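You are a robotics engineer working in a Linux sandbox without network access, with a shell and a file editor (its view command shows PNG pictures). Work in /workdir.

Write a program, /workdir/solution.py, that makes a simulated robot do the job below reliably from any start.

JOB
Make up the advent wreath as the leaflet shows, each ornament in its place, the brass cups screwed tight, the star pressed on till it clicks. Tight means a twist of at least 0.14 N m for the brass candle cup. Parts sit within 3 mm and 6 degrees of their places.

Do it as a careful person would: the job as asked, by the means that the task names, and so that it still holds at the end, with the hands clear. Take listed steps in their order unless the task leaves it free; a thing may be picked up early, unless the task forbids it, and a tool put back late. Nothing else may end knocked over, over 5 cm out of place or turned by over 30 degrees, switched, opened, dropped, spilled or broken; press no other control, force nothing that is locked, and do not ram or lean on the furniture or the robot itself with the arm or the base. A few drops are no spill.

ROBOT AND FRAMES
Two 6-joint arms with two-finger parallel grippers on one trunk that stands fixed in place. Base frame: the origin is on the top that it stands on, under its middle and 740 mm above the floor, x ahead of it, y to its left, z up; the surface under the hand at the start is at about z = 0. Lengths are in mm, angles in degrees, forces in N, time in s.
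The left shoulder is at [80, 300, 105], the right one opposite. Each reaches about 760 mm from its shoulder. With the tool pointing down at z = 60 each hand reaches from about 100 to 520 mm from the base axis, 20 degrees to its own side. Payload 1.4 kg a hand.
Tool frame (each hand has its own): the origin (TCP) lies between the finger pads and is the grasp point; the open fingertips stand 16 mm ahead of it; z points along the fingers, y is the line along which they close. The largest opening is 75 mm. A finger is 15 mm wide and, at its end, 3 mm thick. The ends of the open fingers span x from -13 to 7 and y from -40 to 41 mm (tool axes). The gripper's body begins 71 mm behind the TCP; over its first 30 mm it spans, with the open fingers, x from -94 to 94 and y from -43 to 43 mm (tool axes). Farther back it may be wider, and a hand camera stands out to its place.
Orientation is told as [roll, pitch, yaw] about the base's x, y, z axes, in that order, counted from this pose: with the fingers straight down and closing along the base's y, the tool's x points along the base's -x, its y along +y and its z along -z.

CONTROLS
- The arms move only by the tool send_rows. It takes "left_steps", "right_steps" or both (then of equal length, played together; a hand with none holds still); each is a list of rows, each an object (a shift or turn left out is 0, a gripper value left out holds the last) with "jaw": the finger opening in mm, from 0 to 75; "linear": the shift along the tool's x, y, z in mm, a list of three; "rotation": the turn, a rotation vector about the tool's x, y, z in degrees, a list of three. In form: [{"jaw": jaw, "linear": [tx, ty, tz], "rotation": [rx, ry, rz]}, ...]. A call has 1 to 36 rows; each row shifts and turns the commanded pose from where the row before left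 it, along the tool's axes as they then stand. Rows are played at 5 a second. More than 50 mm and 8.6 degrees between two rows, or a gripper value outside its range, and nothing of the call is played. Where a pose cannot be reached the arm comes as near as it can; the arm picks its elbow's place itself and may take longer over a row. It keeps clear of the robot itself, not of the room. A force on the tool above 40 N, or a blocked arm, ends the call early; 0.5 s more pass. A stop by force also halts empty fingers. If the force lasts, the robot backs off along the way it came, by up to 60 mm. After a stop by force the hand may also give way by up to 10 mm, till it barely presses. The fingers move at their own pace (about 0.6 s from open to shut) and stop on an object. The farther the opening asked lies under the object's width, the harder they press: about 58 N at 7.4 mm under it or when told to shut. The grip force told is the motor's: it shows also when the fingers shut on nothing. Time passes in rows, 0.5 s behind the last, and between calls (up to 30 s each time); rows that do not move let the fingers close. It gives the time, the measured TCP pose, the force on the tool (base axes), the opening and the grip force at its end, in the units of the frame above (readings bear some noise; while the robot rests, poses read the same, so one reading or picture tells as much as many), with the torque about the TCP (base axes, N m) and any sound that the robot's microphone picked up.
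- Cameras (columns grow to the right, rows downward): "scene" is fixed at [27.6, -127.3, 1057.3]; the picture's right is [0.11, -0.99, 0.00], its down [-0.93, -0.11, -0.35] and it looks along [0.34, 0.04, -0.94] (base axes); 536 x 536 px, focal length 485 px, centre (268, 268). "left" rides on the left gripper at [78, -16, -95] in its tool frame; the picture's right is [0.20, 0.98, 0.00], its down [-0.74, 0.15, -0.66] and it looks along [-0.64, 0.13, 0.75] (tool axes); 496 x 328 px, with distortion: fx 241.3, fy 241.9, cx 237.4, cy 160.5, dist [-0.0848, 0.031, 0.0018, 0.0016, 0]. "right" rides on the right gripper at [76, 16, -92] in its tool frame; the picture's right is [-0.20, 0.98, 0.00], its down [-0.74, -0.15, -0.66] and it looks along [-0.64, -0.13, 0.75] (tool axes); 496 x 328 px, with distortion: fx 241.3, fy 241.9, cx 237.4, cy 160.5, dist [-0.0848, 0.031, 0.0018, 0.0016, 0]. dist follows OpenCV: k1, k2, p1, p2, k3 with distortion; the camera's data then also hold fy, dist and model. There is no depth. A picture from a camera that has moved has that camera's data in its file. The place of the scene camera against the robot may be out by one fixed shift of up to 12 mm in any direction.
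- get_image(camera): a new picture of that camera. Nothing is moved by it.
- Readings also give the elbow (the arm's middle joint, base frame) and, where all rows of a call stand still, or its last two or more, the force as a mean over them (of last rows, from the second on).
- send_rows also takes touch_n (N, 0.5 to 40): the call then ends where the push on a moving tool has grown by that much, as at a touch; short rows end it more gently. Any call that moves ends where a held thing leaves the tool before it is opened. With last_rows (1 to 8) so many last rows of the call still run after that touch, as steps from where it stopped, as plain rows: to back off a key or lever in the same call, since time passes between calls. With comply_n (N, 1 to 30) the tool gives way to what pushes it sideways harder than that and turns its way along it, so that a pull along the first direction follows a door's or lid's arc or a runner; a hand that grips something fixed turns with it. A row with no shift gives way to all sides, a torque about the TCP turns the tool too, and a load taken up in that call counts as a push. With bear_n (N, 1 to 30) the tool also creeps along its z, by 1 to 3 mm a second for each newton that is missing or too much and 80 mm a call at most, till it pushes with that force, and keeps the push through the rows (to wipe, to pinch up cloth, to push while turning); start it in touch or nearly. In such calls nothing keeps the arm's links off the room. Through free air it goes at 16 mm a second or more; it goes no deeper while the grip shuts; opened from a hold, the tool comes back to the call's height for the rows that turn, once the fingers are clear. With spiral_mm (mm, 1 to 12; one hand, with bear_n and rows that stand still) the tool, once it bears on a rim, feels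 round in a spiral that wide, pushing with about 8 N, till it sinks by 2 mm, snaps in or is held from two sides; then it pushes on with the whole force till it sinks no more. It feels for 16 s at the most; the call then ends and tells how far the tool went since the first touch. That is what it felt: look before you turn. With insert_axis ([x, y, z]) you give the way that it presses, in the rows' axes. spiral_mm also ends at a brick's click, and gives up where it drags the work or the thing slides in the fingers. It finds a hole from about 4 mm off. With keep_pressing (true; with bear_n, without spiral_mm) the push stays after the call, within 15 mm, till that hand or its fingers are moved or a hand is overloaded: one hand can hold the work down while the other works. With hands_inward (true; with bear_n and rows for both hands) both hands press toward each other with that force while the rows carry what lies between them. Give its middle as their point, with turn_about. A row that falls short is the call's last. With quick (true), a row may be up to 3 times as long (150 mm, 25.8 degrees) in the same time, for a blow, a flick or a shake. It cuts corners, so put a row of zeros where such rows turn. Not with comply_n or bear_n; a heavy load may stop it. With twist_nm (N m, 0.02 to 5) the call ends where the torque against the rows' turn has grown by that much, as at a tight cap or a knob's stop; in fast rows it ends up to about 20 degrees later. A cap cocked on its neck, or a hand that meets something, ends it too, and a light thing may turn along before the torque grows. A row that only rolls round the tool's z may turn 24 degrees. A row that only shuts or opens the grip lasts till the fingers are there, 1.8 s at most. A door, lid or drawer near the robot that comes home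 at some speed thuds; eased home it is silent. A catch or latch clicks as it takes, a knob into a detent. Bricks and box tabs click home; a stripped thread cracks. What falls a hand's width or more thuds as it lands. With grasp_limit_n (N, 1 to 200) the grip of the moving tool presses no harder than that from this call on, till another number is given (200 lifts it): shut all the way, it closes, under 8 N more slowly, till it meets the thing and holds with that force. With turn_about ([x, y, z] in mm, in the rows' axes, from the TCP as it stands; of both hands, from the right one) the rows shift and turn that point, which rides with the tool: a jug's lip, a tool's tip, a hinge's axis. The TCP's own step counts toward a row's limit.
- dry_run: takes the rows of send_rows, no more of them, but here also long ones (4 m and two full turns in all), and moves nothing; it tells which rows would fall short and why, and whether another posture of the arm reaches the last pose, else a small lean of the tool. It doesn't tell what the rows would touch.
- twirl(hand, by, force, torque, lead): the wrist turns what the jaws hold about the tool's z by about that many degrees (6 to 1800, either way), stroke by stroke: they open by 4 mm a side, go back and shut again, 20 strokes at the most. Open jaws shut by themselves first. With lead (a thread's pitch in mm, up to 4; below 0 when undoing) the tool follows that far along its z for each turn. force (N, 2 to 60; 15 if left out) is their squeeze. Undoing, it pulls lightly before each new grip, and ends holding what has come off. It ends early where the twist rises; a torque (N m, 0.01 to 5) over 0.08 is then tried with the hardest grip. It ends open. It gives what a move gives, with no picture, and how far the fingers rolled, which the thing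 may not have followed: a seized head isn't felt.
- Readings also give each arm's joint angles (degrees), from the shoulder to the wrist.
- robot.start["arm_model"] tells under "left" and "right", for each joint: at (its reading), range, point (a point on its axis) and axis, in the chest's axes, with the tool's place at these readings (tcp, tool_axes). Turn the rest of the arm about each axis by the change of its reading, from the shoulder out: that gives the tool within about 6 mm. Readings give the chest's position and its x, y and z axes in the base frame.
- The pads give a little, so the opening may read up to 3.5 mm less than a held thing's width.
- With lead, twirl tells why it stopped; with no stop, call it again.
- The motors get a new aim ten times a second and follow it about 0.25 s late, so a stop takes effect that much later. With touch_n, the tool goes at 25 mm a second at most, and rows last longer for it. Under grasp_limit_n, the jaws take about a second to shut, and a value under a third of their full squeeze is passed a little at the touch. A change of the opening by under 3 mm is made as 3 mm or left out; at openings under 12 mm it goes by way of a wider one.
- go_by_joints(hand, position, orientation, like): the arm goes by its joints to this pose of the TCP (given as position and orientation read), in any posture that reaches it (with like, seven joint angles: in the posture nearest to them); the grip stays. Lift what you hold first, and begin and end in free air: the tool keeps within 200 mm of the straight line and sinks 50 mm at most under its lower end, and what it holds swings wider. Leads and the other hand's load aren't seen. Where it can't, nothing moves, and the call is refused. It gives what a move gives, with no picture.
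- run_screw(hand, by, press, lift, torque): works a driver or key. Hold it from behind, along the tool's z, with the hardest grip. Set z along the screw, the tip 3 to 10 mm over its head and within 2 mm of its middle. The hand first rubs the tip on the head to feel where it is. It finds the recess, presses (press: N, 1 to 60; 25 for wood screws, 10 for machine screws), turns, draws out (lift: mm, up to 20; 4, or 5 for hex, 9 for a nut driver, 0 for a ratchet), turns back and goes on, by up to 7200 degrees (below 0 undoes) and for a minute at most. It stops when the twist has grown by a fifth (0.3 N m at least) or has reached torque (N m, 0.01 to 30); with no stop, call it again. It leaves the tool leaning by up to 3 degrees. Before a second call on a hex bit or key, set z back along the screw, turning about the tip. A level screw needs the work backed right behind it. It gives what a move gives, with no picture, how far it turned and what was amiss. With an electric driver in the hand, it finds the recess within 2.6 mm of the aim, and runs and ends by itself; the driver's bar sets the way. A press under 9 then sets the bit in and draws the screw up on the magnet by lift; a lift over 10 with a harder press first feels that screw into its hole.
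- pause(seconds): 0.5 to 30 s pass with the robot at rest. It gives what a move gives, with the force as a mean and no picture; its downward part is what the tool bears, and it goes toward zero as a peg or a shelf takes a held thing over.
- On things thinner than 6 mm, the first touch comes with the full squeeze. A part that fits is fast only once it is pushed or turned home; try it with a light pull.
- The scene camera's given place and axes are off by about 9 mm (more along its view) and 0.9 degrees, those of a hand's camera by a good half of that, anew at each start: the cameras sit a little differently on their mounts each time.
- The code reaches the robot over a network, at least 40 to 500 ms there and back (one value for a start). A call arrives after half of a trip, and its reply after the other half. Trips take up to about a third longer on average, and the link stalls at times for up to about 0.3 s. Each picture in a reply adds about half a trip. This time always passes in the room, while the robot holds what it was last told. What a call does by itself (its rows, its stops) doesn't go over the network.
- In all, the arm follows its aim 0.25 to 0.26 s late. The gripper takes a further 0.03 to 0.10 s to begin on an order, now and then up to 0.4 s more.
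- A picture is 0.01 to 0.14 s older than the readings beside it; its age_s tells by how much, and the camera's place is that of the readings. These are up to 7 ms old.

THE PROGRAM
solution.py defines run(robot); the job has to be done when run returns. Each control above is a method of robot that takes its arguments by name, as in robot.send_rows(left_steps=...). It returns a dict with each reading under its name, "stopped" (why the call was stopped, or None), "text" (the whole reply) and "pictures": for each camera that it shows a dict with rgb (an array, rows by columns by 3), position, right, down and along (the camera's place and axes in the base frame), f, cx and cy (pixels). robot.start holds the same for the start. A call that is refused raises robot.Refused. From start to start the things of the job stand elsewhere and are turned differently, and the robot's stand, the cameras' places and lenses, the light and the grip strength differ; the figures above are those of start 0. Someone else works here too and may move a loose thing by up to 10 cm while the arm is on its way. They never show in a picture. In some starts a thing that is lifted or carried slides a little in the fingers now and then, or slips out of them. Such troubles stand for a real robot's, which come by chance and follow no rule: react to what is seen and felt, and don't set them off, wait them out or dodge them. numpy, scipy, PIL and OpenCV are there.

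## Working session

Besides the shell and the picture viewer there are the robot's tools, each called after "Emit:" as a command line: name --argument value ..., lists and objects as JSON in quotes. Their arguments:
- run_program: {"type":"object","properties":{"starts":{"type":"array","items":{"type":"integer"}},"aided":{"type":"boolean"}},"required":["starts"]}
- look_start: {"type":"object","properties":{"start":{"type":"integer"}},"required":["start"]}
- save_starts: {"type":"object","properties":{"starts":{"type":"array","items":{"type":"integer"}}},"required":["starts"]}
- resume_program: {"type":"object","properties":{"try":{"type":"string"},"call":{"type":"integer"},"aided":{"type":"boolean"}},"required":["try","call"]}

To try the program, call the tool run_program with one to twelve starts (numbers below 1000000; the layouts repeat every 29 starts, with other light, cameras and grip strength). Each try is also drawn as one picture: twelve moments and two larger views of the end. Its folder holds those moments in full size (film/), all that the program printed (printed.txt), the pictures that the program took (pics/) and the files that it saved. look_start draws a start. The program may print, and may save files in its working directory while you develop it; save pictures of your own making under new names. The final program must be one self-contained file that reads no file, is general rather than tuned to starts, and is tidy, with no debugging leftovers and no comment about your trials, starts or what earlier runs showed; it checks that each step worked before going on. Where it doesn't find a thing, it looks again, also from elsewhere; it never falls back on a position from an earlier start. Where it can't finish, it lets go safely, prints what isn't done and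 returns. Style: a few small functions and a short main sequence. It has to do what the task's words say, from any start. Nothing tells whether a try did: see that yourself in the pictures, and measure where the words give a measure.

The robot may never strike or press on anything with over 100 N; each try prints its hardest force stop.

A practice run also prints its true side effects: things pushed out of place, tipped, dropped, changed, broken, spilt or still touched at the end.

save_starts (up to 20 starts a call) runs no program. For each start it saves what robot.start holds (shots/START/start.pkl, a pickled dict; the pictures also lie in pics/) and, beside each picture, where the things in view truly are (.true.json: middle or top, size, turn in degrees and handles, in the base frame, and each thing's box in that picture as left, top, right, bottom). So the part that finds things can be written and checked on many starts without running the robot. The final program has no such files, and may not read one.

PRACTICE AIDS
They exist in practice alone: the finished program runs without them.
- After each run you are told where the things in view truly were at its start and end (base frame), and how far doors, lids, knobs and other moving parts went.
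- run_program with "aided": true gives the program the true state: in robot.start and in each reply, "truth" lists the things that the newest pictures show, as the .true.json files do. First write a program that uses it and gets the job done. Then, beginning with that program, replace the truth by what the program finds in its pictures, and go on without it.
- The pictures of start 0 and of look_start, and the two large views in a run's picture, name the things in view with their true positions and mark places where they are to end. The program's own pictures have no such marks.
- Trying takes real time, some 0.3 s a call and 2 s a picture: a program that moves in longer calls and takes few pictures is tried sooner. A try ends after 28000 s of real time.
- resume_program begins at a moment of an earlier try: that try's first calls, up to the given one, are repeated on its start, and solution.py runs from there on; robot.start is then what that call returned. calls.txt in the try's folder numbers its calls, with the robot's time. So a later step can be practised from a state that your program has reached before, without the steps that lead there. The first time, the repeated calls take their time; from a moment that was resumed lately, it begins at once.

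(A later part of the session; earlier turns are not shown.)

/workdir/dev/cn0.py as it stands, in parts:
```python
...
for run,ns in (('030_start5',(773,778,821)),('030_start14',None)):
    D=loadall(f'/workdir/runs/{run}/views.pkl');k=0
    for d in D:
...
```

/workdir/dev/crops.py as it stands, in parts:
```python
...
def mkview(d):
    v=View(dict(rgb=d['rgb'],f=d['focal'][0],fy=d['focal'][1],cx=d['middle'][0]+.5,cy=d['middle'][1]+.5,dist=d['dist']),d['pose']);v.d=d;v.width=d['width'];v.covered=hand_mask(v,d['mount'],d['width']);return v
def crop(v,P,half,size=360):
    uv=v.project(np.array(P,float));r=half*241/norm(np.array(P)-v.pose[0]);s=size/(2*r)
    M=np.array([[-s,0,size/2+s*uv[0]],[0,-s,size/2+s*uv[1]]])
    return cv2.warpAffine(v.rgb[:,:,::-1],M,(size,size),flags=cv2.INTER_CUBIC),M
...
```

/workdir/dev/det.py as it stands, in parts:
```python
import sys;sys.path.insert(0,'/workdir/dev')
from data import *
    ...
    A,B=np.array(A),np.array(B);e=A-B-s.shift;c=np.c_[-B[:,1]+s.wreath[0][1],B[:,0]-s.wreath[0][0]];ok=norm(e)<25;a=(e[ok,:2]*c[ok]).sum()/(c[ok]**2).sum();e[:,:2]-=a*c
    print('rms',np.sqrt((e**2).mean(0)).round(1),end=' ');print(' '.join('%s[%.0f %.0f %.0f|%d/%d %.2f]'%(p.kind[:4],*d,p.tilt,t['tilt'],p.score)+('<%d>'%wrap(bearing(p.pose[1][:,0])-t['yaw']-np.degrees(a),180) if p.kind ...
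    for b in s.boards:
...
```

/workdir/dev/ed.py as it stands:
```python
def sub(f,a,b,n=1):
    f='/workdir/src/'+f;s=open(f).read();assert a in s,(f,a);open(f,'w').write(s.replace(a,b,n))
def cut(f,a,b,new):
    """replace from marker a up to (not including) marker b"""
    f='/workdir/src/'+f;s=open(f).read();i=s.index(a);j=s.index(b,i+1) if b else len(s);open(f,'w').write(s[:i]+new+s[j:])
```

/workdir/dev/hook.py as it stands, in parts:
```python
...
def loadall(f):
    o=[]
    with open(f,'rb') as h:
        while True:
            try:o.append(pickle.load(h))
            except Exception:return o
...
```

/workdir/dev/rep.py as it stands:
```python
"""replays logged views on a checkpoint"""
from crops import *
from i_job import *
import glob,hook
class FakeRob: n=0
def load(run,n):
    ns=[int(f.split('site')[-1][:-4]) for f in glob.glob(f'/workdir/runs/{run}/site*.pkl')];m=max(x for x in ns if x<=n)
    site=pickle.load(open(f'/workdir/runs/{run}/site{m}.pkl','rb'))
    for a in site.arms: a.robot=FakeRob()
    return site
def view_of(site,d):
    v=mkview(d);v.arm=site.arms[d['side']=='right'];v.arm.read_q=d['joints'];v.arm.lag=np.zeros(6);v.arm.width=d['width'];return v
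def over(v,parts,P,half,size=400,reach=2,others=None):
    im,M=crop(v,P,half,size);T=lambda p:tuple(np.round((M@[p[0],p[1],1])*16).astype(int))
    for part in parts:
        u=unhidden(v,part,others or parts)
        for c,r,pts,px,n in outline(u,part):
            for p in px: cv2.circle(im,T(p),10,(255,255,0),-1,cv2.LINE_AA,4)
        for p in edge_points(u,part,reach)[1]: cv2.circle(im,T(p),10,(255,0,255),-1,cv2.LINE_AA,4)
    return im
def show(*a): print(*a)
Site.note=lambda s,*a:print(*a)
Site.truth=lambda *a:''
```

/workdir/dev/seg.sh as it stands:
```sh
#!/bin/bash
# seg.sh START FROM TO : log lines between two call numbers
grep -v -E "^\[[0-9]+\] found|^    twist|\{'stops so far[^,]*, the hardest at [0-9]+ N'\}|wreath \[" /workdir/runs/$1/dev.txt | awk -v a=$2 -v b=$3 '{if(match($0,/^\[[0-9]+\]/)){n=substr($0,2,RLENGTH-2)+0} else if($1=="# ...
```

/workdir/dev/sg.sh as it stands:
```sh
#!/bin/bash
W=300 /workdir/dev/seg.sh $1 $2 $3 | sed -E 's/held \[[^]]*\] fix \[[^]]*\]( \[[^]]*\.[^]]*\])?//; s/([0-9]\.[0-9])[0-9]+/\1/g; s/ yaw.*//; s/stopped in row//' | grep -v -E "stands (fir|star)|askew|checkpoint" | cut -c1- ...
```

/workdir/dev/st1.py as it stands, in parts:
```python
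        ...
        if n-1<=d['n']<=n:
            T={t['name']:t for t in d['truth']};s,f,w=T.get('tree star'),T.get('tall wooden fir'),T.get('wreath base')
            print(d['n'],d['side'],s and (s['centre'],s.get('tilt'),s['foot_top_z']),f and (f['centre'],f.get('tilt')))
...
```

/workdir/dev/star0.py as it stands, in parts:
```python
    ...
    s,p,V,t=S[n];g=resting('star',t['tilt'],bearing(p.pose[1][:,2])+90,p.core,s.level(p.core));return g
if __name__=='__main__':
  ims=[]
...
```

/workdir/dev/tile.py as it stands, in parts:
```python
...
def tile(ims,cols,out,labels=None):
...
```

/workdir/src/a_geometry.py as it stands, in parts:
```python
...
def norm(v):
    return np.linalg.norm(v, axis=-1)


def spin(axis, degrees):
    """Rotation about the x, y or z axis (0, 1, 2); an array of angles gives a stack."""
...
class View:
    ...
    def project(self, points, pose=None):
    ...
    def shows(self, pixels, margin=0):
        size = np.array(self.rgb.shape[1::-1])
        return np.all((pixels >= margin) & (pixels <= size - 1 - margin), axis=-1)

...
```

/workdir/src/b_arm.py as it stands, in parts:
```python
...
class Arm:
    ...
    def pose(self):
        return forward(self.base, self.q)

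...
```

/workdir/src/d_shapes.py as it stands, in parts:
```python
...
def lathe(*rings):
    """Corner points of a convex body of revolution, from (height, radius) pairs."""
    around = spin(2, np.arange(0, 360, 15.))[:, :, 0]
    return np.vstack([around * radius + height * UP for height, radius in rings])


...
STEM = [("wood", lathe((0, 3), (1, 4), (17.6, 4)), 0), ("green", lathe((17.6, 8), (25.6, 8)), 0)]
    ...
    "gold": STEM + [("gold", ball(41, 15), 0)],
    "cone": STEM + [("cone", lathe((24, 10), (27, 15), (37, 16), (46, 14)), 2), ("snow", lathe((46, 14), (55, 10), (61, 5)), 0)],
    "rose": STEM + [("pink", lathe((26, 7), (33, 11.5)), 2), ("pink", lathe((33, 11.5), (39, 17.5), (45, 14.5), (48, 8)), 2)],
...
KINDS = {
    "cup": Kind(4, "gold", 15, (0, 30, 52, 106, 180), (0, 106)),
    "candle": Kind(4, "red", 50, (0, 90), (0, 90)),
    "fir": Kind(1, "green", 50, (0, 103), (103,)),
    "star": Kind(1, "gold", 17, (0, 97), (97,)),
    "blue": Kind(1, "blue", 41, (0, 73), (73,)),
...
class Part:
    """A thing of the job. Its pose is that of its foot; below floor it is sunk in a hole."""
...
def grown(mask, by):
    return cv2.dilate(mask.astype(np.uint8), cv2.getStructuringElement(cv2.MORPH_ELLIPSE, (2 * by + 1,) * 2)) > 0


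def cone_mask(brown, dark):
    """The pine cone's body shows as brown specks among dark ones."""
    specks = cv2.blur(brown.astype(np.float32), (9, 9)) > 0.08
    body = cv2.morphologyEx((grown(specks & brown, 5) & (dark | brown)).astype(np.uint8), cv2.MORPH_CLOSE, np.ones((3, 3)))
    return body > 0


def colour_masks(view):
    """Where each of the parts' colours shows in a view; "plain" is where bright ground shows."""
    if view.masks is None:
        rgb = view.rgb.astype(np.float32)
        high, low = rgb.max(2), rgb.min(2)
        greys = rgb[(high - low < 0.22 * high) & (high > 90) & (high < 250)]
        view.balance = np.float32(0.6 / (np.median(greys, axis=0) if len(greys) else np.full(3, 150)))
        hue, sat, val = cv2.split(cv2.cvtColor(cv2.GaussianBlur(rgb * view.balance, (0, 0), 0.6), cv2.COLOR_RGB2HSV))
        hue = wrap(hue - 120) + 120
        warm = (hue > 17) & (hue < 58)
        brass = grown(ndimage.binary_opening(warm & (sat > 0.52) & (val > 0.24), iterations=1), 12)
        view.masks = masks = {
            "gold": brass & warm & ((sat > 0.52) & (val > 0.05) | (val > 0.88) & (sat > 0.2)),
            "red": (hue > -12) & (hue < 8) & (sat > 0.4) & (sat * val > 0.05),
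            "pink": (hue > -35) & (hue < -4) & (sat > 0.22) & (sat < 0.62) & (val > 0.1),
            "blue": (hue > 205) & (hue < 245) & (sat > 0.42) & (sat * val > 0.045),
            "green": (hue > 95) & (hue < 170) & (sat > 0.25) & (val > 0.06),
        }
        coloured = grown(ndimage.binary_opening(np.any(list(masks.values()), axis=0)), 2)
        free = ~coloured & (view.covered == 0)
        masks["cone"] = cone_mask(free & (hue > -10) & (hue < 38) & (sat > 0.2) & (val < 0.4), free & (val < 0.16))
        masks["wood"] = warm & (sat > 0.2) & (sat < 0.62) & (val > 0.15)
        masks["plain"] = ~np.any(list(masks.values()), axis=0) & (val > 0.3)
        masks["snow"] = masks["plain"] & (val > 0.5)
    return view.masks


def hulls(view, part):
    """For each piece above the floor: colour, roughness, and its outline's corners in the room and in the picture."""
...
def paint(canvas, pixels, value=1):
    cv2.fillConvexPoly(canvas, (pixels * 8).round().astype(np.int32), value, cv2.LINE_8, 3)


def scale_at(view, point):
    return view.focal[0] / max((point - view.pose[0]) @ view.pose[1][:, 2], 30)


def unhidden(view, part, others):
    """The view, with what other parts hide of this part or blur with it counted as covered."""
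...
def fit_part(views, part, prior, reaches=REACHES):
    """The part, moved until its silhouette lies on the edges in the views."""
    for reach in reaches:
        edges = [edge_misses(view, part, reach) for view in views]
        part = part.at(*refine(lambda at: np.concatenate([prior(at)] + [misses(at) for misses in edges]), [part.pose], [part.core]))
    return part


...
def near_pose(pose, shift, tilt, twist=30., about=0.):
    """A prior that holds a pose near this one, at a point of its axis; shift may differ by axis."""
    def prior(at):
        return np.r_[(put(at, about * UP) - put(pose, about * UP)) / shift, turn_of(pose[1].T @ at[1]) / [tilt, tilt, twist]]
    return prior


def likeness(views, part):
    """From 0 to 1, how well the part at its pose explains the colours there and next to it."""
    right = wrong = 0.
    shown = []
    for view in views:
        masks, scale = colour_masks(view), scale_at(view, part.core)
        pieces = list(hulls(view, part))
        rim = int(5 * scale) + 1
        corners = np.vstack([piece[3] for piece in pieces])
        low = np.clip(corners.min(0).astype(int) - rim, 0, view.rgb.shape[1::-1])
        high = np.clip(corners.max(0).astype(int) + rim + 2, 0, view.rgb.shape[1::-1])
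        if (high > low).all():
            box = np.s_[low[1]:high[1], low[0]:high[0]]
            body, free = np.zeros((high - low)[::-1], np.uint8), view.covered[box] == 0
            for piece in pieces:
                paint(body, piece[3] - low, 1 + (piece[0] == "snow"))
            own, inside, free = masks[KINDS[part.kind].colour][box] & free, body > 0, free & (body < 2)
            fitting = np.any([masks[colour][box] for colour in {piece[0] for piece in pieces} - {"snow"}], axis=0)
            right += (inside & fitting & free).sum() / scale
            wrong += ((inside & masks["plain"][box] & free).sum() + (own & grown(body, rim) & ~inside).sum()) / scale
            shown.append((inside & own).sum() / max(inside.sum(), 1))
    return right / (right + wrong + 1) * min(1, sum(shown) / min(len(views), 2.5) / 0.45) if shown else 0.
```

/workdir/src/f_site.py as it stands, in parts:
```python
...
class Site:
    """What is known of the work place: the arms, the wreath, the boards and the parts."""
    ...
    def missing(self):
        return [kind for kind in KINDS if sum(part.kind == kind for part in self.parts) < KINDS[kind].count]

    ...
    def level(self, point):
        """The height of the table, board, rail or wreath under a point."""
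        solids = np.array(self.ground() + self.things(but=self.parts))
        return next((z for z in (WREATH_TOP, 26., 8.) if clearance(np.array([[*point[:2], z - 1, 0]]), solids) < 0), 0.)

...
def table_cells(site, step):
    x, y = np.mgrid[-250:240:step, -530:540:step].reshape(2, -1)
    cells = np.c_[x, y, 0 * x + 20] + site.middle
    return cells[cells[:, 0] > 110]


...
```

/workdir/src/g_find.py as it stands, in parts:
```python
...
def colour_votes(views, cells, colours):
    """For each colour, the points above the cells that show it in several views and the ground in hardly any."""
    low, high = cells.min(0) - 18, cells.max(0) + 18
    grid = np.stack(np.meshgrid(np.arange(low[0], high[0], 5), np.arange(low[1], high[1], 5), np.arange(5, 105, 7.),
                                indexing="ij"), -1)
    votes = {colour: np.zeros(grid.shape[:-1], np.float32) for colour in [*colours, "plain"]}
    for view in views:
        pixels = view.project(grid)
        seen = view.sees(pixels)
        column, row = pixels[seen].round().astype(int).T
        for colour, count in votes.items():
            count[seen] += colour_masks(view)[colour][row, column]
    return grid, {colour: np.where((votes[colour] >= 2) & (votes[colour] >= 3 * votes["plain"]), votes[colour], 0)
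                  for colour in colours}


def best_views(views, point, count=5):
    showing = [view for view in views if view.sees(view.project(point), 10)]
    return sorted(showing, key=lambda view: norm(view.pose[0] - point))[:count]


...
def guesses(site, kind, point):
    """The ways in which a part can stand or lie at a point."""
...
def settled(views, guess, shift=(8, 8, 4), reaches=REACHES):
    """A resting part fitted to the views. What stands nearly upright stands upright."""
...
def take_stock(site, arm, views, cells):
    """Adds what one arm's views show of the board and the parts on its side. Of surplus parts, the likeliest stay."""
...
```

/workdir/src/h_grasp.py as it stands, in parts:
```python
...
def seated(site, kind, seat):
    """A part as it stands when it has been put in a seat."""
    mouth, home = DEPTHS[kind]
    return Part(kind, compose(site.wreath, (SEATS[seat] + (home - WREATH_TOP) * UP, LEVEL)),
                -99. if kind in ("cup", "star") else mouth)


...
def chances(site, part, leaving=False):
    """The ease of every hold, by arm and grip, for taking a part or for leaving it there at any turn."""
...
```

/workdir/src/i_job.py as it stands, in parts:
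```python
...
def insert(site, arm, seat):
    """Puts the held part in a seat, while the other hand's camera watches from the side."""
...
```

View /workdir/view/a.png

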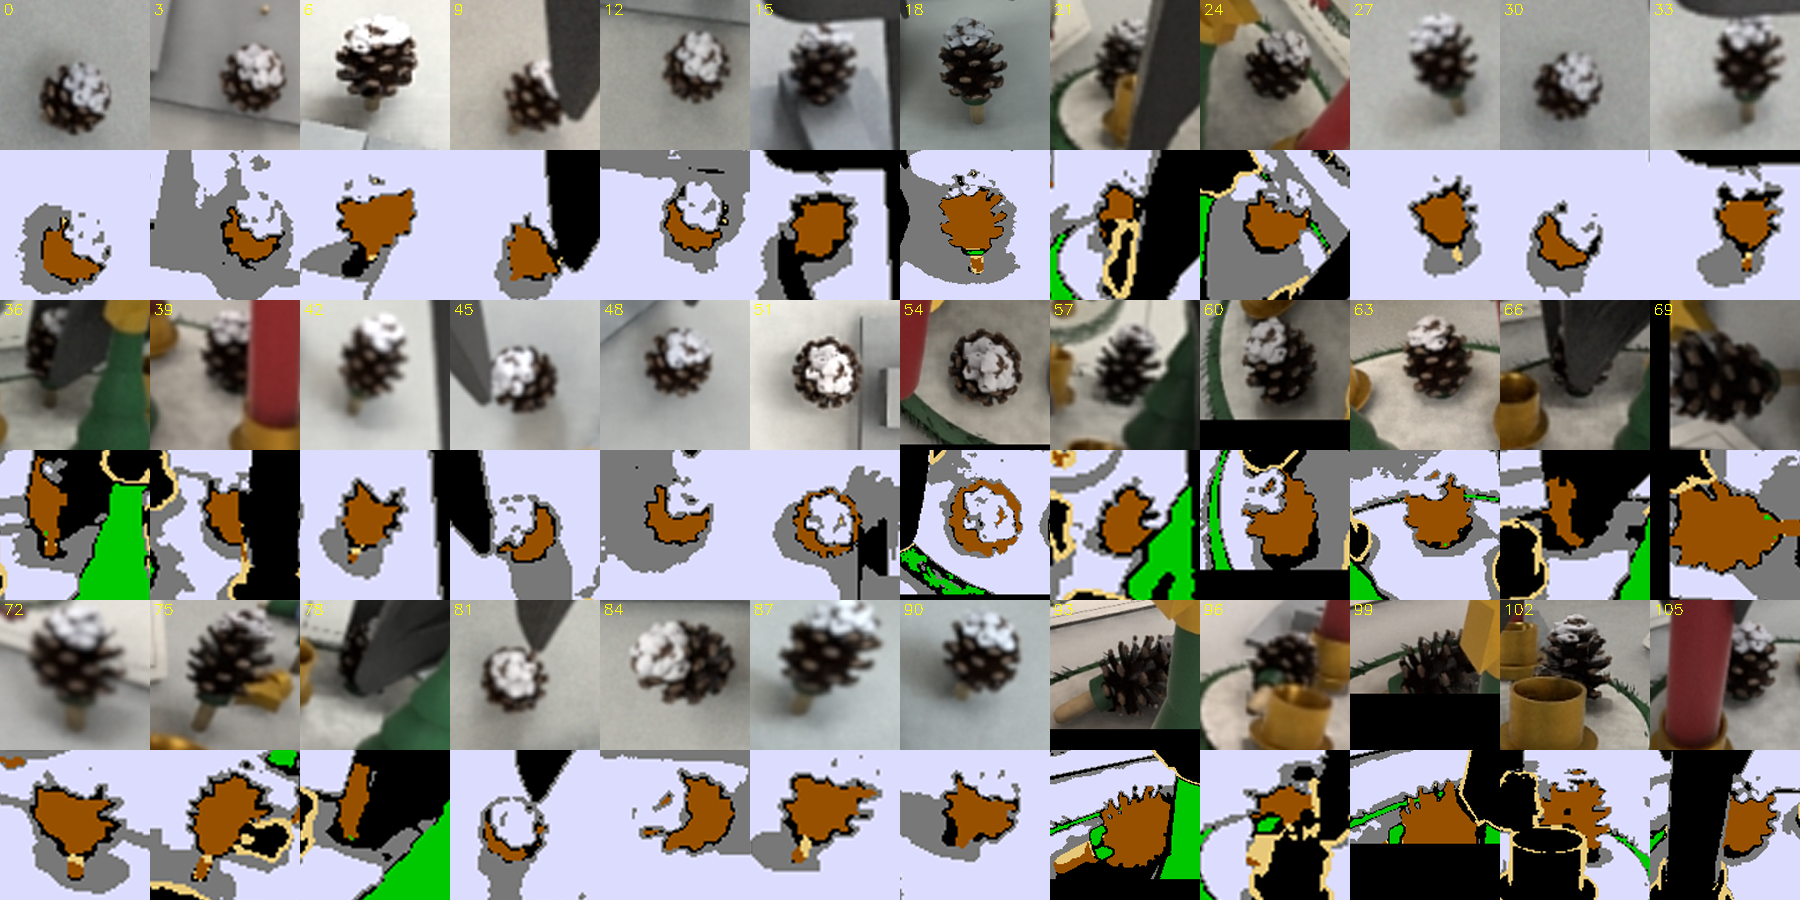

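```bash
cd /workdir/dev; python - <<'E'
import sys;sys.path.insert(0,'/workdir/dev')
from ed import *
cut('d_shapes.py','def cone_mask','def colour_masks','''def cone_mask(brown, brightness):
    """The pine cone's body shows as brown specks among dark ones."""
    specks = brown & (cv2.blur(brown.astype(np.float32), (9, 9)) > 0.08)
    body = grown(grown(specks, 5) & (brown | (brightness < 0.16)), 1) & (brightness < 0.36)
    return cv2.morphologyEx(body.astype(np.uint8), cv2.MORPH_CLOSE, np.ones((3, 3))) > 0


''')
sub('d_shapes.py','''cone_mask(free & (hue > -10) & (hue < 38) & (sat > 0.2) & (val < 0.4), free & (val < 0.16))''','''free & cone_mask(free & (hue > -10) & (hue < 38) & (sat > 0.2) & (val < 0.28), val)''')
sub('d_shapes.py','''        masks["snow"] = masks["plain"] & (val > 0.5)
''','')
sub('d_shapes.py','''("cone", lathe((24, 10), (27, 15), (37, 16), (46, 14)), 2), ("snow", lathe((46, 14), (55, 10), (61, 5)), 0)''','''("cone", lathe((24, 9), (30, 14), (38, 16), (48, 14.5)), 2), ("snow", lathe((48, 11), (55, 10), (61, 5)), 0)''')
cut('d_shapes.py','def likeness',None,'''def likeness(views, part, enough=0.45):
    """From 0 to 1, how well the part at its pose explains the colours there and next to it, if enough of it shows."""
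    right = wrong = 0.
    shown = []
    for view in views:
        masks, scale = colour_masks(view), scale_at(view, part.core)
        pieces = sorted(hulls(view, part), key=lambda piece: -norm(piece[2].mean(0) - view.pose[0]))
        rim = int(5 * scale) + 1
        corners = np.vstack([piece[3] for piece in pieces])
        low = np.clip(corners.min(0).astype(int) - rim, 0, view.rgb.shape[1::-1])
        high = np.clip(corners.max(0).astype(int) + rim + 2, 0, view.rgb.shape[1::-1])
        if (high > low).all():
            box = np.s_[low[1]:high[1], low[0]:high[0]]
            body, free = np.zeros((high - low)[::-1], np.uint8), view.covered[box] == 0
            for piece in pieces:
                paint(body, piece[3] - low, 1 + (piece[0] == "snow"))
            own, inside = masks[KINDS[part.kind].colour][box] & free, body == 1
            fitting = np.any([masks[colour][box] for colour in {piece[0] for piece in pieces} - {"snow"}], axis=0)
            right += (inside & fitting & free).sum() / scale
            wrong += ((inside & masks["plain"][box] & free).sum() + (own & grown(body, rim) & ~inside).sum()) / scale
            shown.append((inside & own).sum() / max(inside.sum(), 1))
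    return right / (right + wrong + 1) * min(1, sum(shown) / min(len(views), 2.5) / enough) if shown else 0.
''')
sub('g_find.py','''        for colour, count in votes.items():
            count[seen] += colour_masks(view)[colour][row, column]
''','''        masks = colour_masks(view)
        masks = masks | {"plain": masks["plain"] & ~grown(masks["cone"], 8)}
        for colour, count in votes.items():
            count[seen] += masks[colour][row, column]
''')
E
ls /workdir/runs | grep -c 026; (OMP_NUM_THREADS=1 python det.py "range(0,29,2)" > /tmp/d1.txt 2>&1 & OMP_NUM_THREADS=1 python det.py "range(1,29,2)" > /tmp/d2.txt 2>&1; wait); cut -c1-230 /tmp/d1.txt /tmp/d2.txt | sed -E 's/ +candle board.*//' | head -70
```

```text
10
rms 0.55 == 0 17s missing []
rms [1.2 0.8 1.7] star[-2 -2 4|88/97 0.92]<0> cone[-1 0 2|0/0 0.68]
rms 0.55 == 2 15s missing []
rms [0.8 0.7 0.9] star[-1 -2 1|113/114 0.91]<-1> cone[-1 -0 1|0/0 0.65]
Traceback (most recent call last):
  File "/workdir/dev/det.py", line 27, in <module>
    s=detect(n,len(sys.argv)>2);print('==',n,'%.0fs'%s.cpu,'missing',s.missing())
  File "/workdir/dev/det.py", line 7, in detect
    s=load(n);s.middle=s.wreath[0]*[1,1,0]
  File "/workdir/dev/data.py", line 11, in load
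    run=glob.glob(f'/workdir/runs/026_start{n}')[0]
        ~~~~~~~~~~~~~~~~~~~~~~~~~~~~~~~~~~~~~~~~^^^
IndexError: list index out of range
rms 0.61 == 1 18s missing []
rms [2.  0.8 1. ] star[-2 -1 3|87/90 0.95]<0> cone[-1 -2 1|0/0 0.67]
Traceback (most recent call last):
  File "/workdir/dev/det.py", line 27, in <module>
    s=detect(n,len(sys.argv)>2);print('==',n,'%.0fs'%s.cpu,'missing',s.missing())
  File "/workdir/dev/det.py", line 7, in detect
    s=load(n);s.middle=s.wreath[0]*[1,1,0]
  File "/workdir/dev/data.py", line 11, in load
    run=glob.glob(f'/workdir/runs/026_start{n}')[0]
        ~~~~~~~~~~~~~~~~~~~~~~~~~~~~~~~~~~~~~~~~^^^
IndexError: list index out of range
```

```bash
cd /workdir/dev; cat > det2.py <<'E'
"""re-runs the survey's detection on logged views: det2.py RUN starts"""
from rep import *
Site.note=lambda *a:0
def first(run):
    n=min(int(f.split('site')[-1][:-4]) for f in glob.glob(f'/workdir/runs/{run}/site*.pkl'));s=load(run,n)
    n0=int([l for l in open(f'/workdir/runs/{run}/dev.txt') if 'learnt' in l][0][1:].split(']')[0])
    D=[d for d in loadall(f'/workdir/runs/{run}/views.pkl') if n0<d['n']<=n];T={}
    for d in D:
        for t in d['truth']: T[t['name'],tuple(t['centre'])]=t
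    W=[t for t in T.values() if t['name']=='wreath base'][0];c0=np.array(W['centre'])+spin(2,W['yaw']+90)@[8.7,0,0]
    s.shift=np.r_[s.wreath[0][:2]-c0[:2],0];s.T=list(T.values());s.V=[view_of(s,d) for d in D];return s
if __name__=='__main__':
  for n in eval(sys.argv[2]):
    s=first(f'{sys.argv[1]}_start{n}');s.parts=[];s.boards=[];cells=table_cells(s,35)
    for a in s.arms: take_stock(s,a,[v for v in s.V if v.arm is a],cells[(cells[:,1]-s.wreath[0][1])*a.sign>120])
    o=[]
    for p in s.parts:
        c=put(p.pose,MID[p.kind]*UP);ts=[t for t in s.T if t['name']==NAMES[p.kind]];t=min(ts,key=lambda t:norm(t['centre']-c+s.shift));d=c-t['centre']-s.shift
        if norm(d)>7 or p.score<.75 or abs(p.tilt-t['tilt'])>4 or p.kind=='cone': o.append('%s[%.0f %.0f %.0f|%d/%d %.2f]'%(p.kind[:4],*d,p.tilt,t['tilt'],p.score))
        if p.kind=='cone':
            V=[unhidden(v,p,s.parts) for v in best_views(s.V,p.core)];G=[g for g in guesses(s,'cone',p.core) if abs(g.tilt-p.tilt)>30]
            G=sorted(G,key=lambda g:-likeness(V,g))[:3];o.append('other %.2f'%max(likeness(V,settled(V,g)) for g in G))
    print(n,s.missing(),*o,flush=True)
E
(OMP_NUM_THREADS=1 python det2.py 030 "[0,1,2,5,8,14]" > /tmp/d1.txt 2>&1 & OMP_NUM_THREADS=1 python det2.py 030 "[17,22,23,24,25,27]" > /tmp/d2.txt 2>&1; wait); cat /tmp/d1.txt /tmp/d2.txt
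```

```text
0 [] star[-1 -1 2|85/97 0.94] cone[-0 -1 0|0/0 0.70] other 0.47
1 [] gold[-7 -2 2|0/0 0.91] cup[3 3 2|110/0 0.86] cup[2 1 2|96/0 0.73] cone[-5 -4 2|0/0 0.70] other 0.40
2 [] cone[1 -0 1|0/0 0.66] other 0.43
5 [] cone[0 0 -4|0/0 0.63] other 0.58
8 [] cone[-4 -2 0|0/0 0.68] other 0.48
14 [] star[1 -0 3|90/97 0.94] cone[3 -1 2|0/0 0.66] other 0.44
17 [] cone[2 0 1|0/0 0.70] other 0.49
22 [] cone[3 -1 4|0/0 0.66] other 0.49
23 [] cup[8 1 1|0/0 0.96] cone[-7 -6 0|0/0 0.63] other 0.43
24 [] cone[-0 -2 4|0/0 0.66] other 0.38
25 [] cup[-7 -1 -0|0/0 0.99] cone[5 -2 3|0/0 0.61] other 0.46
27 [] cone[-1 -1 2|0/0 0.61] other 0.37
```

```bash
cd /workdir/dev; grep -E "found|take cup|seen" ../runs/030_start1/dev.txt | grep -E "cup|seen" | cut -c1-110 | head -14; cat > cn3.py <<'E'
from det2 import *
ims=[];lab=[]
s=first('030_start1');s.parts=[];s.boards=[];cells=table_cells(s,35);a=s.arms[0]
take_stock(s,a,[v for v in s.V if v.arm is a],cells[(cells[:,1]-s.wreath[0][1])*a.sign>120])
for p in s.parts:
    if p.kind=='cup' and p.tilt>30:
        print(p.core,p.score);V=best_views([v for v in s.V if v.arm is a],p.core,6);ims+=([over(v,[p],p.core,45,250,others=s.parts) for v in V]+[np.zeros((250,250,3),np.uint8)]*6)[:6]
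print([(t['centre'],t['tilt']) for t in s.T if 'cup' in t['name']])
for n in (5,25):
    s=first(f'030_start{n}');s.parts=[];s.boards=[];cells=table_cells(s,35)
    for a in s.arms: take_stock(s,a,[v for v in s.V if v.arm is a],cells[(cells[:,1]-s.wreath[0][1])*a.sign>120])
    p=[p for p in s.parts if p.kind=='cone'][0]
    ims+=[over(v,[p],p.core,35,250,others=s.parts) for v in best_views([v for v in s.V if v.arm is a],p.core,6)]
tile(ims,6,'/workdir/view/a.png',['']*len(ims))
E
python cn3.py
```

```text
[59] found gold [305.13 441.56  16.99] cup 0.97 [305.49 442.18   0.58] 0
[59] found gold [230.86 312.8   16.46] cup 0.73 [225.02 300.69  18.64] 101
[59] found gold [500.83 308.76  17.47] cup 0.96 [502.92 309.61  -0.77] 0
[59] found gold [211.79 388.57  17.33] cup 0.86 [207.78 375.15  20.57] 109
[74] take cup left [305.5  442.16   0.6 ] 0 grip 0 spare 19 lean 18
[76]   seen [ 0.99  1.67 -0.61] 0 1.0 1.0 | err [ 4.  2. -0.] tilt 0 foot 0.0 yaw 70.0
[188] take cup left [502.92 309.61   0.  ] 0 grip 0 spare 20 lean 12
[190]   seen [-0.16  2.49  0.67] 0 1.0 1.0 | err [2. 0. 1.] tilt 0 foot 0.0 yaw -25.0
[276] take cup left [227.24 300.07  18.68] 96 grip 1 spare 1 lean 60
[278]   seen [0. 0. 0.] 96 0.0 0.0 | err [ 23. -72.   2.] tilt 0 foot 0.0 yaw 104.0
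[317] found gold [134.03 330.13  16.73] cup 0.97 [133.66 330.19   0.38] 0
[317] found gold [214.15 384.12  16.69] cup 0.87 [212.36 387.14  -0.24] 0
[332] take cup left [212.82 387.19  -1.44] 0 grip 0 spare 20 lean 12
[334]   seen [-1.62  1.73  0.77] 0 1.0 1.0 | err [ 2.  3. -1.] tilt 0 foot 0.0 yaw 104.0
[212.13 388.89  16.64] 0.8578721635292648
[232.15 314.14  16.99] 0.726276028545981
[([234.0, 318.0, 15.0], 0), ([306.0, 447.0, 15.0], 0), ([213.0, 391.0, 15.0], 0), ([504.0, 317.0, 15.0], 0)]
```

View /workdir/view/a.png

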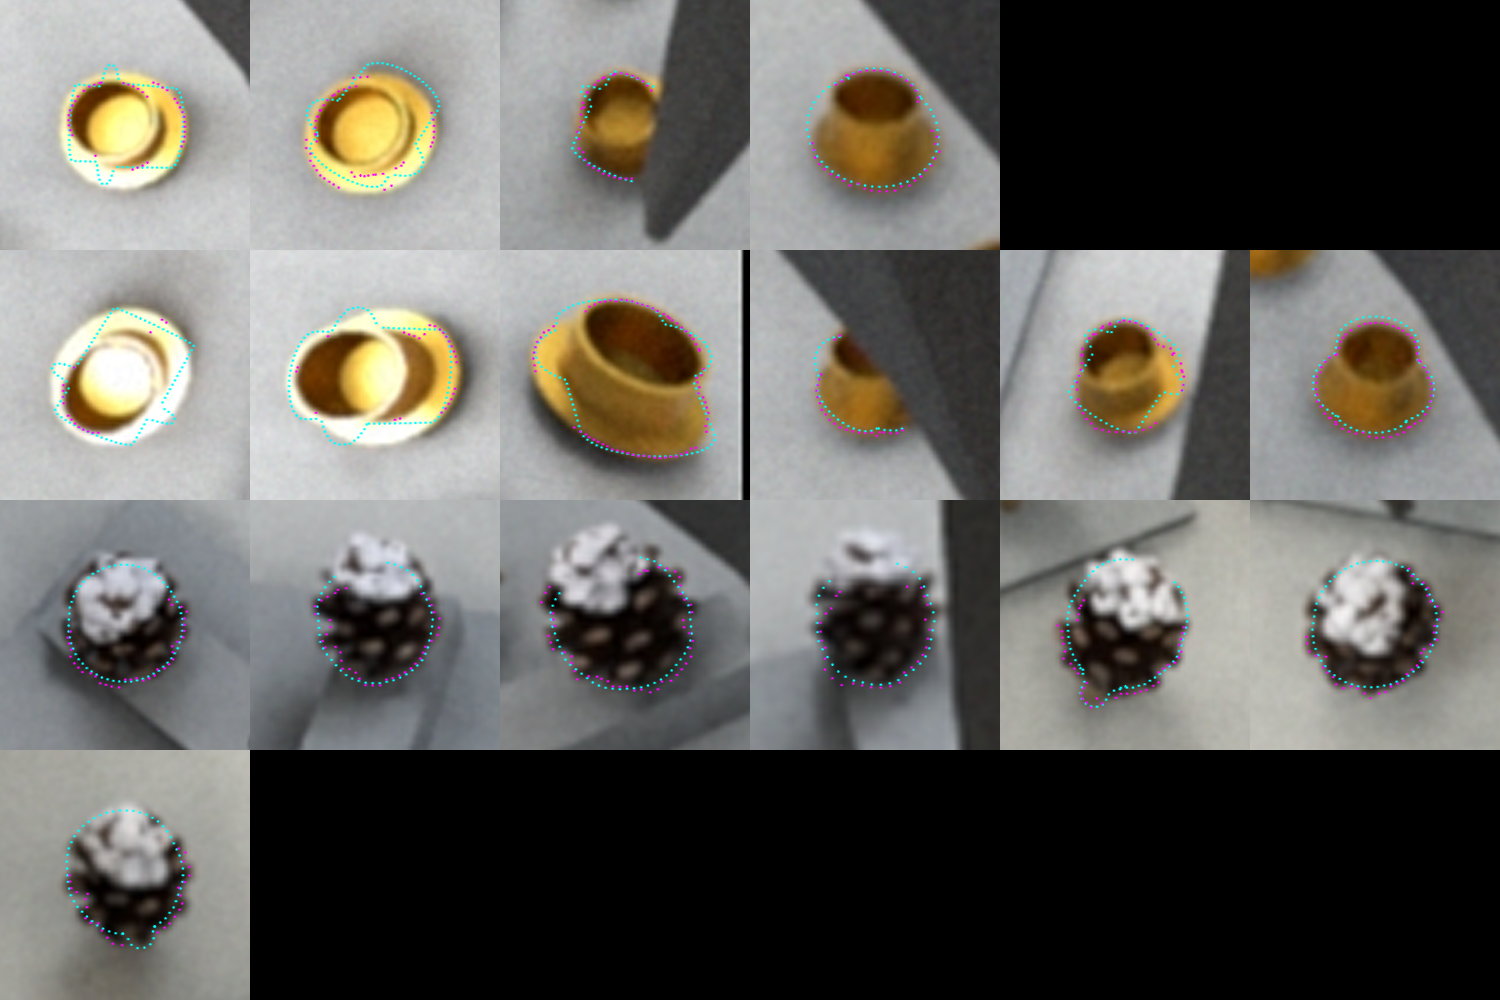

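```bash
cd /workdir/dev; python - <<'E'
import sys;sys.path.insert(0,'/workdir/dev')
from ed import *
sub('d_shapes.py','def colour_masks','''def glints(rgb, gold):
    """Small burnt-out patches that adjoin brass."""
    patches, _ = ndimage.label((rgb[..., 0] > 247) & (rgb[..., 1] > 235))
    small = [i for i, box in enumerate(ndimage.find_objects(patches), 1) if max(patches[box].shape) < 90]
    return np.isin(patches, np.intersect1d(small, patches[grown(gold, 1)]))


def colour_masks''')
sub('d_shapes.py','''        coloured = grown(''','''        masks["gold"] |= glints(rgb, masks["gold"])
        coloured = grown(''')
E
cat > cn4.py <<'E'
from det2 import *
import d_shapes
from scipy.optimize import minimize
S=[]
for n in (0,2,5,8,14,17,22,23,24,25,27):
    s=first(f'030_start{n}');t=[t for t in s.T if 'cone' in t['name']][0];z=t['foot_top_z'][0];p=Part('cone',(np.r_[(t['centre']+s.shift)[:2],z],LEVEL),26 if z>4 and s.level(t['centre']+s.shift)>20 else -99)
    old=[q for q in s.parts if q.kind=='cone'][0];V=best_views([v for v in s.V if v.arm is s.arms[1]],p.core,4)
    V=[unhidden(v,p,[q for q in s.parts if q is not old]) for v in V];p=fit_part(V,p,near_pose(p.pose,[8,8,1],.1));S.append((V,p))
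def shape(x): return STEM+[("cone",lathe((24,x[0]),(30,x[1]),(38,x[2]),(x[3],x[4])),2),("snow",lathe((x[5],x[6]),(55,x[7]),(61,x[8])),0)]
def sc(x):
    o=[]
    for V,p in S: p.shape=shape(x);o.append(likeness(V,p))
    return np.array(o)
x=np.array([9,14,16,48,14.5,48,11,10,5.]);b=sc(x).mean()
for st in (2,2,1,1,.5):
    for i in range(9):
        for d in(st,-st):
            y=x.copy();y[i]+=d;c=sc(y).mean()
            if c>b+.001:x,b=y,c
print(x,b,sc(x))
E
OMP_NUM_THREADS=1 python cn4.py; OMP_NUM_THREADS=1 python det2.py 030 "[1]"
```

```text
[ 9.  15.5 15.  46.  10.5 53.   9.  11.   5. ] 0.7606497951435625 [0.85 0.67 0.82 0.77 0.72 0.84 0.71 0.8  0.72 0.73 0.74]
1 [] gold[-7 -2 2|0/0 0.91] cone[-5 -4 2|0/0 0.70] other 0.40
```

```bash
cd /workdir/dev; python - <<'E'
import sys;sys.path.insert(0,'/workdir/dev')
from ed import *
sub('d_shapes.py','''lathe((24, 9), (30, 14), (38, 16), (48, 14.5)), 2), ("snow", lathe((48, 11), (55, 10), (61, 5)), 0)''','''lathe((24, 9), (30, 15), (38, 16), (46, 12)), 2), ("snow", lathe((49, 12), (55, 11), (61, 5)), 0)''')
sub('d_shapes.py','''            wrong += ((inside & masks["plain"][box] & free).sum() + (own & grown(body, rim) & ~inside).sum()) / scale
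''','''            beside = (own & grown(body, rim) & ~inside).sum() - (own & (body == 2)).sum() / 2
            wrong += ((inside & masks["plain"][box] & free).sum() + beside) / scale
''')
E
(OMP_NUM_THREADS=1 python det2.py 030 "[0,1,2,5,8,14]" > /tmp/d1.txt 2>&1 & OMP_NUM_THREADS=1 python det2.py 030 "[17,22,23,24,25,27]" > /tmp/d2.txt 2>&1; wait); cat /tmp/d1.txt /tmp/d2.txt; ./sg.sh 030_start14 605 790 | head -24
```

```text
0 [] star[-1 -1 2|85/97 0.94] cone[-0 -1 0|0/0 0.79] other 0.47
1 [] gold[-7 -2 2|0/0 0.91] cone[-5 -4 2|0/0 0.77] other 0.47
2 [] cone[0 0 2|0/0 0.72] other 0.47
5 [] cone[1 0 -2|0/0 0.76] other 0.62
8 [] cone[-4 -2 0|0/0 0.74] other 0.40
14 [] star[1 -0 3|90/97 0.94] cone[3 -0 2|0/0 0.76] other 0.38
17 [] cone[2 0 1|0/0 0.77] other 0.45
22 [] cone[3 -2 4|0/0 0.76] other 0.52
23 [] cup[8 1 1|0/0 0.96] cone[-7 -6 1|0/0 0.73] other 0.37
24 [] cone[-0 -2 4|0/0 0.74] other 0.42
25 [] cup[-7 -1 -0|0/0 0.99] cone[5 -2 3|0/0 0.75] other 0.47
27 [] cone[-1 -1 2|0/0 0.71] other 0.36
[606] take blue left [ 330.6 -190.7 8.3] 0 grip 0 spare 16 lean 42
[608] seen [ 1.6 -0.7 0.1] 0 0.9 1.0 | err [ 4. -2. 1.] tilt 0 foot 8.0
[613] held [-4.2 -1.9 -1.6] 3.8 0.9 28.8 | err [ 3. -4. 0.] tilt 4 foot 42.0
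[615] insert blue 2 left [-10. -9. 124. 39. 33. 53.] watched True
[617] obs [-2.2 -0.3 36.7] tilt 1.2  [2, 4] like 0.5 | err [-1. -1. -1.] tilt 1 foot 54.0
[624] obs [ 0.2 -0.6 12.4] tilt 0.7  [0, 3] like 0.6 | err [-1. -2. -0.] tilt 0 foot 30.0
[628] obs [ 1. -1.3 -0.7] tilt 0.4  [0, 3] like 0.6 | err [-0. -2. -0.] tilt 0 foot 16.0
[633] stands blue 2 [ 0.0 0.0 -0.4] tilt 0.5 fix 1.4 like 0.9 | err [-1. -1. -0.] tilt 0 foot 17.0
[635] take cone right [ 396.2 -314.8 8.7] 0 grip 0 spare 20 lean 36
[637] seen [-0. -0. -0.] 0 0.0 0.0 | err [ 34. -68. 19.] tilt 71 foot -12.0
[637] TROUBLE [('cone', 0)] the cone is not where it was
[660] stands blue 2 [-0.6 -0.0 -0.0] tilt 0.5 fix 0.1 like 0.8 | err [-2. -1. 0.] tilt 0 foot 17.0
[690] TROUBLE [('cone', 0)] no hand can get at the cone
[712] stands blue 2 [-0.5 0.2 -0.0] tilt 0.3 fix 0.4 like 0.8 | err [-1. -1. 0.] tilt 0 foot 17.0
[742] TROUBLE [('cone', 0)] no hand can get at the cone
[765] stands blue 2 [-0.9 0.4 0.0] tilt 0.3 fix 0.1 like 0.8 | err [-2. -1. 0.] tilt 0 foot 17.0
```

```bash
cd /workdir/dev; grep -E "^\[(690|742)\] found" ../runs/030_start14/dev.txt | cut -c1-110; ./sg.sh 030_start14 790 900 | head -12; cat > cr2.py <<'E'
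"""cr2.py RUN word from to [half] : crops of a thing in the views between two calls"""
from rep import *
ims=[];lab=[];half=float(sys.argv[5]) if len(sys.argv)>5 else 70
for d in loadall(f'/workdir/runs/{sys.argv[1]}/views.pkl'):
    if int(sys.argv[3])<=d['n']<=int(sys.argv[4]):
        ts=[t for t in d['truth'] if sys.argv[2] in t['name']]
        if ts:
            t=min(ts,key=lambda t:norm(np.array(t['centre'])[:2]-d['tool'][0][:2]));v=mkview(d)
            if v.shows(v.project(np.array(t['centre'],float))): ims.append(crop(v,t['centre'],half,260)[0]);lab.append(f"{d['n']} t{t.get('tilt')}");last=t
print(last);tile(ims[:12],6,'/workdir/view/a.png',lab)
E
python cr2.py 030_start14 cone 662 690
```

```text
[690] found gold [ 505.25 -214.52   38.84] gold 0.89 [ 503.59 -215.47    0.7 ] 0
[690] found cone [ 365.59 -243.79   20.99] cone 0.77 [ 346.74 -273.09   14.02] 77
[690] found pink [ 501.88 -294.27   37.59] rose 0.75 [ 501.96 -295.11    0.41] 0
[742] found gold [ 504.69 -214.02   38.01] gold 0.91 [ 504.03 -215.04   -0.8 ] 0
[742] found cone [ 365.41 -242.9    24.36] cone 0.65 [ 347.27 -272.5    11.41] 72
[742] found cone [ 354.97 -241.98   45.98] cone 0.37 [ 391.35 -230.9    16.31] 74
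[742] found pink [ 502.05 -295.19   38.09] rose 0.76 [ 502.01 -294.97   -0.31] 0
[795] take cone right [ 348.1 -272.2 11.2] 66 grip 0 spare 2 lean -108
[797] seen [-0.5 -0.5 -0.0] 68 0.5 0.6 | err [ 1. -2. 3.] tilt 71 foot -12.0
[802] held [-1.5 0.2 -0.5] 0.3 0.8 32.5 | err [ 2. -1. 8.] tilt 71 foot 28.0
[803] put down cone [ 229.5 -113.2 6.4] 73
[804] held [-0.8 -0.1 0.3] 0.7 0.9 32.5 | err [-1. -5. 6.] tilt 76 foot 24.0
[809] take cone right [ 229.5 -113.2 6.4] 73 grip 0 spare 11 lean 48
[811] seen [1.7 3.7 0.0] 65 0.8 0.7 | err [-0. -1. 1.] tilt 69 foot -14.0
[816] held [-1.5 0.1 -2.8] 2.0 0.8 33.8 | err [ 0. -1. -0.] tilt 69 foot 26.0
[818] insert cone 0 right [ 41. 38. 71. 34. -37. -35.] watched True
[820] obs [-6.7 0.5 43.4] tilt 2.1  [0, 2] like 0.8 | err [-1. -0. -0.] tilt 2 foot 59.0
[827] obs [ 1.1 1.3 16.4] tilt 1.0  [0, 1] like 0.7 | err [-1. 0. -0.] tilt 1 foot 33.0
[830] obs [ 1.4 0.9 26.9] tilt 1.4  [1, 1] like 0.8 | err [-0. 0. 0.] tilt 1 foot 43.0
{'name': 'pine cone pick', 'centre': [350.0, -254.0, 21.0], 'size': [35.0, 35.0, 62.0], 'yaw': -56.0, 'tilt': 71, 'foot_top_z': [-12.0, 54.0]}
```

View /workdir/view/a.png

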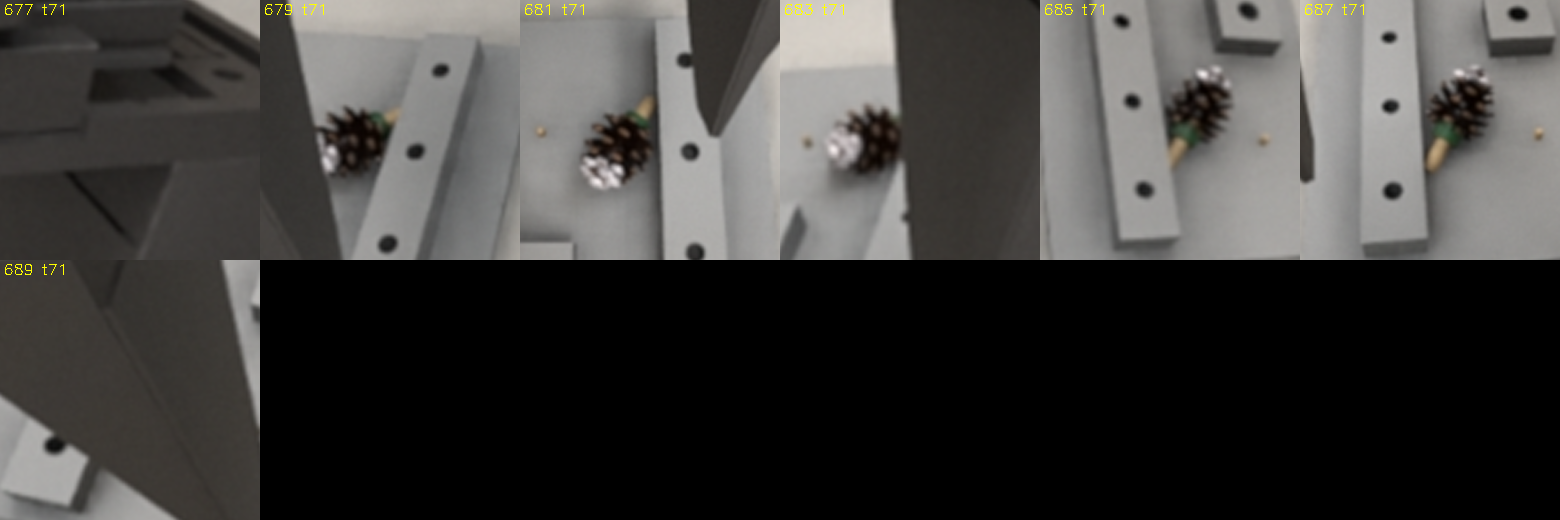

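```bash
cd /workdir/dev; cat > e0.py <<'E'
from rep import *
s=load('030_start5',643)
for a in s.arms: a.read_q=HOME.copy()
t=chances(s,seated(s,'blue',2),True)
for (a,g),v in t.items(): print(a.side,*[f'{l:.0f}:{x:.0f}' for l,x in zip(LEANS,v.max(1)) if x>-30])
E
python e0.py; ./sg.sh 030_start22 700 1100 | grep -v -E "stands|seen" | tail -42
```

```text
left -78:-29 -72:-29 -66:-27 -60:-12 -54:0 -48:5 -42:6 -36:7 -30:11 -24:12 -18:13 -12:13 -6:12 0:14 6:15 12:15 18:12 24:15 30:16 36:16 42:16 48:16 54:16 60:13 66:-1 72:-15 78:-26 84:-26 90:-26
right -66:-23 -60:-4 -54:-3 -48:-2 -42:4 -36:7 -30:8 -24:9 -18:10 -12:11 -6:12 0:14 6:15 12:15 18:14 24:12 30:14 36:15 42:16 48:16 54:16 60:12 66:-1 72:-15 78:-26 84:-26 90:-26
[738] obs [-0.2 1.5 12.0] tilt 0.3  [0, 0] like 0.4 | err [-2. 3. -1.] tilt 0 foot 30.0
[742] obs [ 0.5 0.7 -0.9 ] tilt 0.7  [0, 0] like 0.5 | err [ 0. 3. -1.] tilt 0 foot 16.0
[749] take gold right [ 271.6 -124.9 8.1] 0 grip 0 spare 16 lean 42
[756] held [-0.8 -0.2 -0.9] 0.5 0.9 28.8 | err [0. 1. 0.] tilt 0 foot 47.0
[758] insert gold 6 right [ 61. 11. 104. 39. 33. 50.] watched True
[760] obs [-3.5 2.1 37.8] tilt 0.6  [0, 1] like 0.6 | err [-1. 0. 0.] tilt 1 foot 54.0
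[764] obs [ 1.3 -0.2 11.1] tilt 1.2  [0, 0] like 0.6 | err [-1. -0. -0.] tilt 1 foot 28.0
[768] obs [ 2.4 -0.7 -0.1] tilt 1.9  [0, 0] like 0.6 | err [ 0. -1. 0.] tilt 1 foot 16.0
[775] take candle left [349.7 436.9 10.4] 0 grip 0 spare 20 lean 24
[782] held [-2.0 -0.6 -1.8 ] 1.4 0.9 19.8 | err [-3. 2. 3.] tilt 1 foot 51.0
[784] insert candle 7 left [-42. 15. 79. 63. 2. 4.] watched True
[786] obs [ 1.1 -0.8 43.3] tilt 0.5  [0, 0] like 0.8 | err [-1. 0. 1.] tilt 1 foot 87.0
[793] obs [-0.7 -1.1 12.6] tilt 0.3  [0, 0] like 0.9 | err [-2. -1. 1.] tilt 0 foot 56.0
[797] SLIP (-8, -45) 0.5 0.9
[797] obs [ 34.0 -37.4 27.9] tilt 44.4  [0, 0] like 0.2 | err [ 10. -12. 14.] tilt 0 foot 45.0
[801] obs [ 35.8 -32.0 24.6] tilt 46.5  [0, 0] like 0.0 | err [ 9. -5. 9.] tilt 0 foot 45.0
[801] TROUBLE [('candle', 7)] the candle is not in the fingers as it should be
[811] insert candle 7 left [-56. 19. 80. 76. -19. 101.] watched True
[813] obs [12.5 -1.9 44.5] tilt 5.3  [0, 0] like 0.5 | err [-18. -7. -1.] tilt 47 foot 97.0
[820] obs [16.1 7.7 16.7] tilt 10.1  [0, 0] like 0.6 | err [-9. -4. 5.] tilt 42 foot 60.0
[823] obs [39.8 18. 35.4] tilt 30.4  [0, 0] like 0.8 | err [-2. 0. 5.] tilt 42 foot 74.0
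[823] TROUBLE [('candle', 7)] the candle has turned in the fingers
[832] put down candle [189.0 536.5 0. ] 0
[833] held [ 9.2 -0.7 -1.8] 9.3 0.9 19.8 | err [-2. -1. 6.] tilt 12 foot 35.0
[867] take candle left [185.8 533.5 4.1] 0 grip 0 spare 20 lean 24
[874] held [-1.1 -0.6 -2.7] 0.8 0.9 19.8 | err [-2. 2. 4.] tilt 1 foot 46.0
[876] insert candle 7 left [-42. 15. 80. 62. 2. 4.] watched True
[878] obs [ 0.0 -2.0 44.0] tilt 1.0  [0, 0] like 0.9 | err [-1. 1. 1.] tilt 1 foot 88.0
[885] obs [ 0.1 -0.3 11.0] tilt 0.2  [0, 0] like 0.9 | err [-2. 0. 1.] tilt 1 foot 54.0
[889] SLIP (-8, -45) 0.6 0.9
[889] obs [ 34.2 -34.6 27.3] tilt 43.3  [0, 0] like 0.3 | err [ 9. -9. 14.] tilt 1 foot 45.0
[893] obs [ 35.5 -37.4 27.4] tilt 45.6  [0, 0] like 0.0 | err [ 11. -11. 12.] tilt 0 foot 45.0
[893] TROUBLE [('candle', 7)] the candle is not in the fingers as it should be
[903] insert candle 7 left [ -28. 21. 80. 78. 21. -103.] watched True
[905] obs [-4.1 -8.5 44.0] tilt 6.9  [0, 0] like 0.4 | err [ 2. 16. -0.] tilt 46 foot 96.0
[911] obs [ -3.6 -15.8 18.1] tilt 10.1  [0, 0] like 0.6 | err [0. 9. 7.] tilt 39 foot 58.0
[914] obs [ -8.0 -34.6 37.2] tilt 26.8  [0, 0] like 0.8 | err [0. 3. 7.] tilt 39 foot 73.0
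[914] TROUBLE [('candle', 7)] the candle has turned in the fingers
[920] TROUBLE [('candle', 7)] no clear way for the right arm
[929] put down candle [189.0 536.5 0. ] 0
[930] held [10.5 -1.0 -1.5] 10.8 0.9 19.8 | err [-2. -2. 6.] tilt 15 foot 34.0
VERDICT ['candle1 off 121 z 58.0 tilt 39
```

```bash
cd /workdir/dev; python - <<'E'
from rep import *
D=[d for d in loadall('/workdir/runs/030_start22/views.pkl') if d['n'] in(785,786,796,797)];ims=[]
for d in D:
    v=mkview(d);m=colour_masks(v);c=v.rgb.copy();c[m['red']]=(255,0,0);c[v.covered>0]//=2;ims.append(np.vstack([v.rgb[::-1,::-1,::-1],c[::-1,::-1,::-1]]))
tile(ims,4,'/workdir/view/a.png',[str(d['n']) for d in D])
E
grep -h SLIP ../runs/030_*/dev.txt | sed -E 's/\[[0-9]+\] +SLIP//' | tr '\n' ';'
```

```text
 (-8, 0) 0.82 0.91; (28, 0) 0.14 0.22; (-8, 0) 0.66 0.75; (-8, 0) 0.74 0.83; (-8, -45) 0.59 0.96; (-8, -45) 0.62 0.96; (-8, 0) 0.76 0.89; (-8, 0) 0.71 0.82; (-8, 0) 0.81 0.95; (-8, 0) 0.64 0.93;
```

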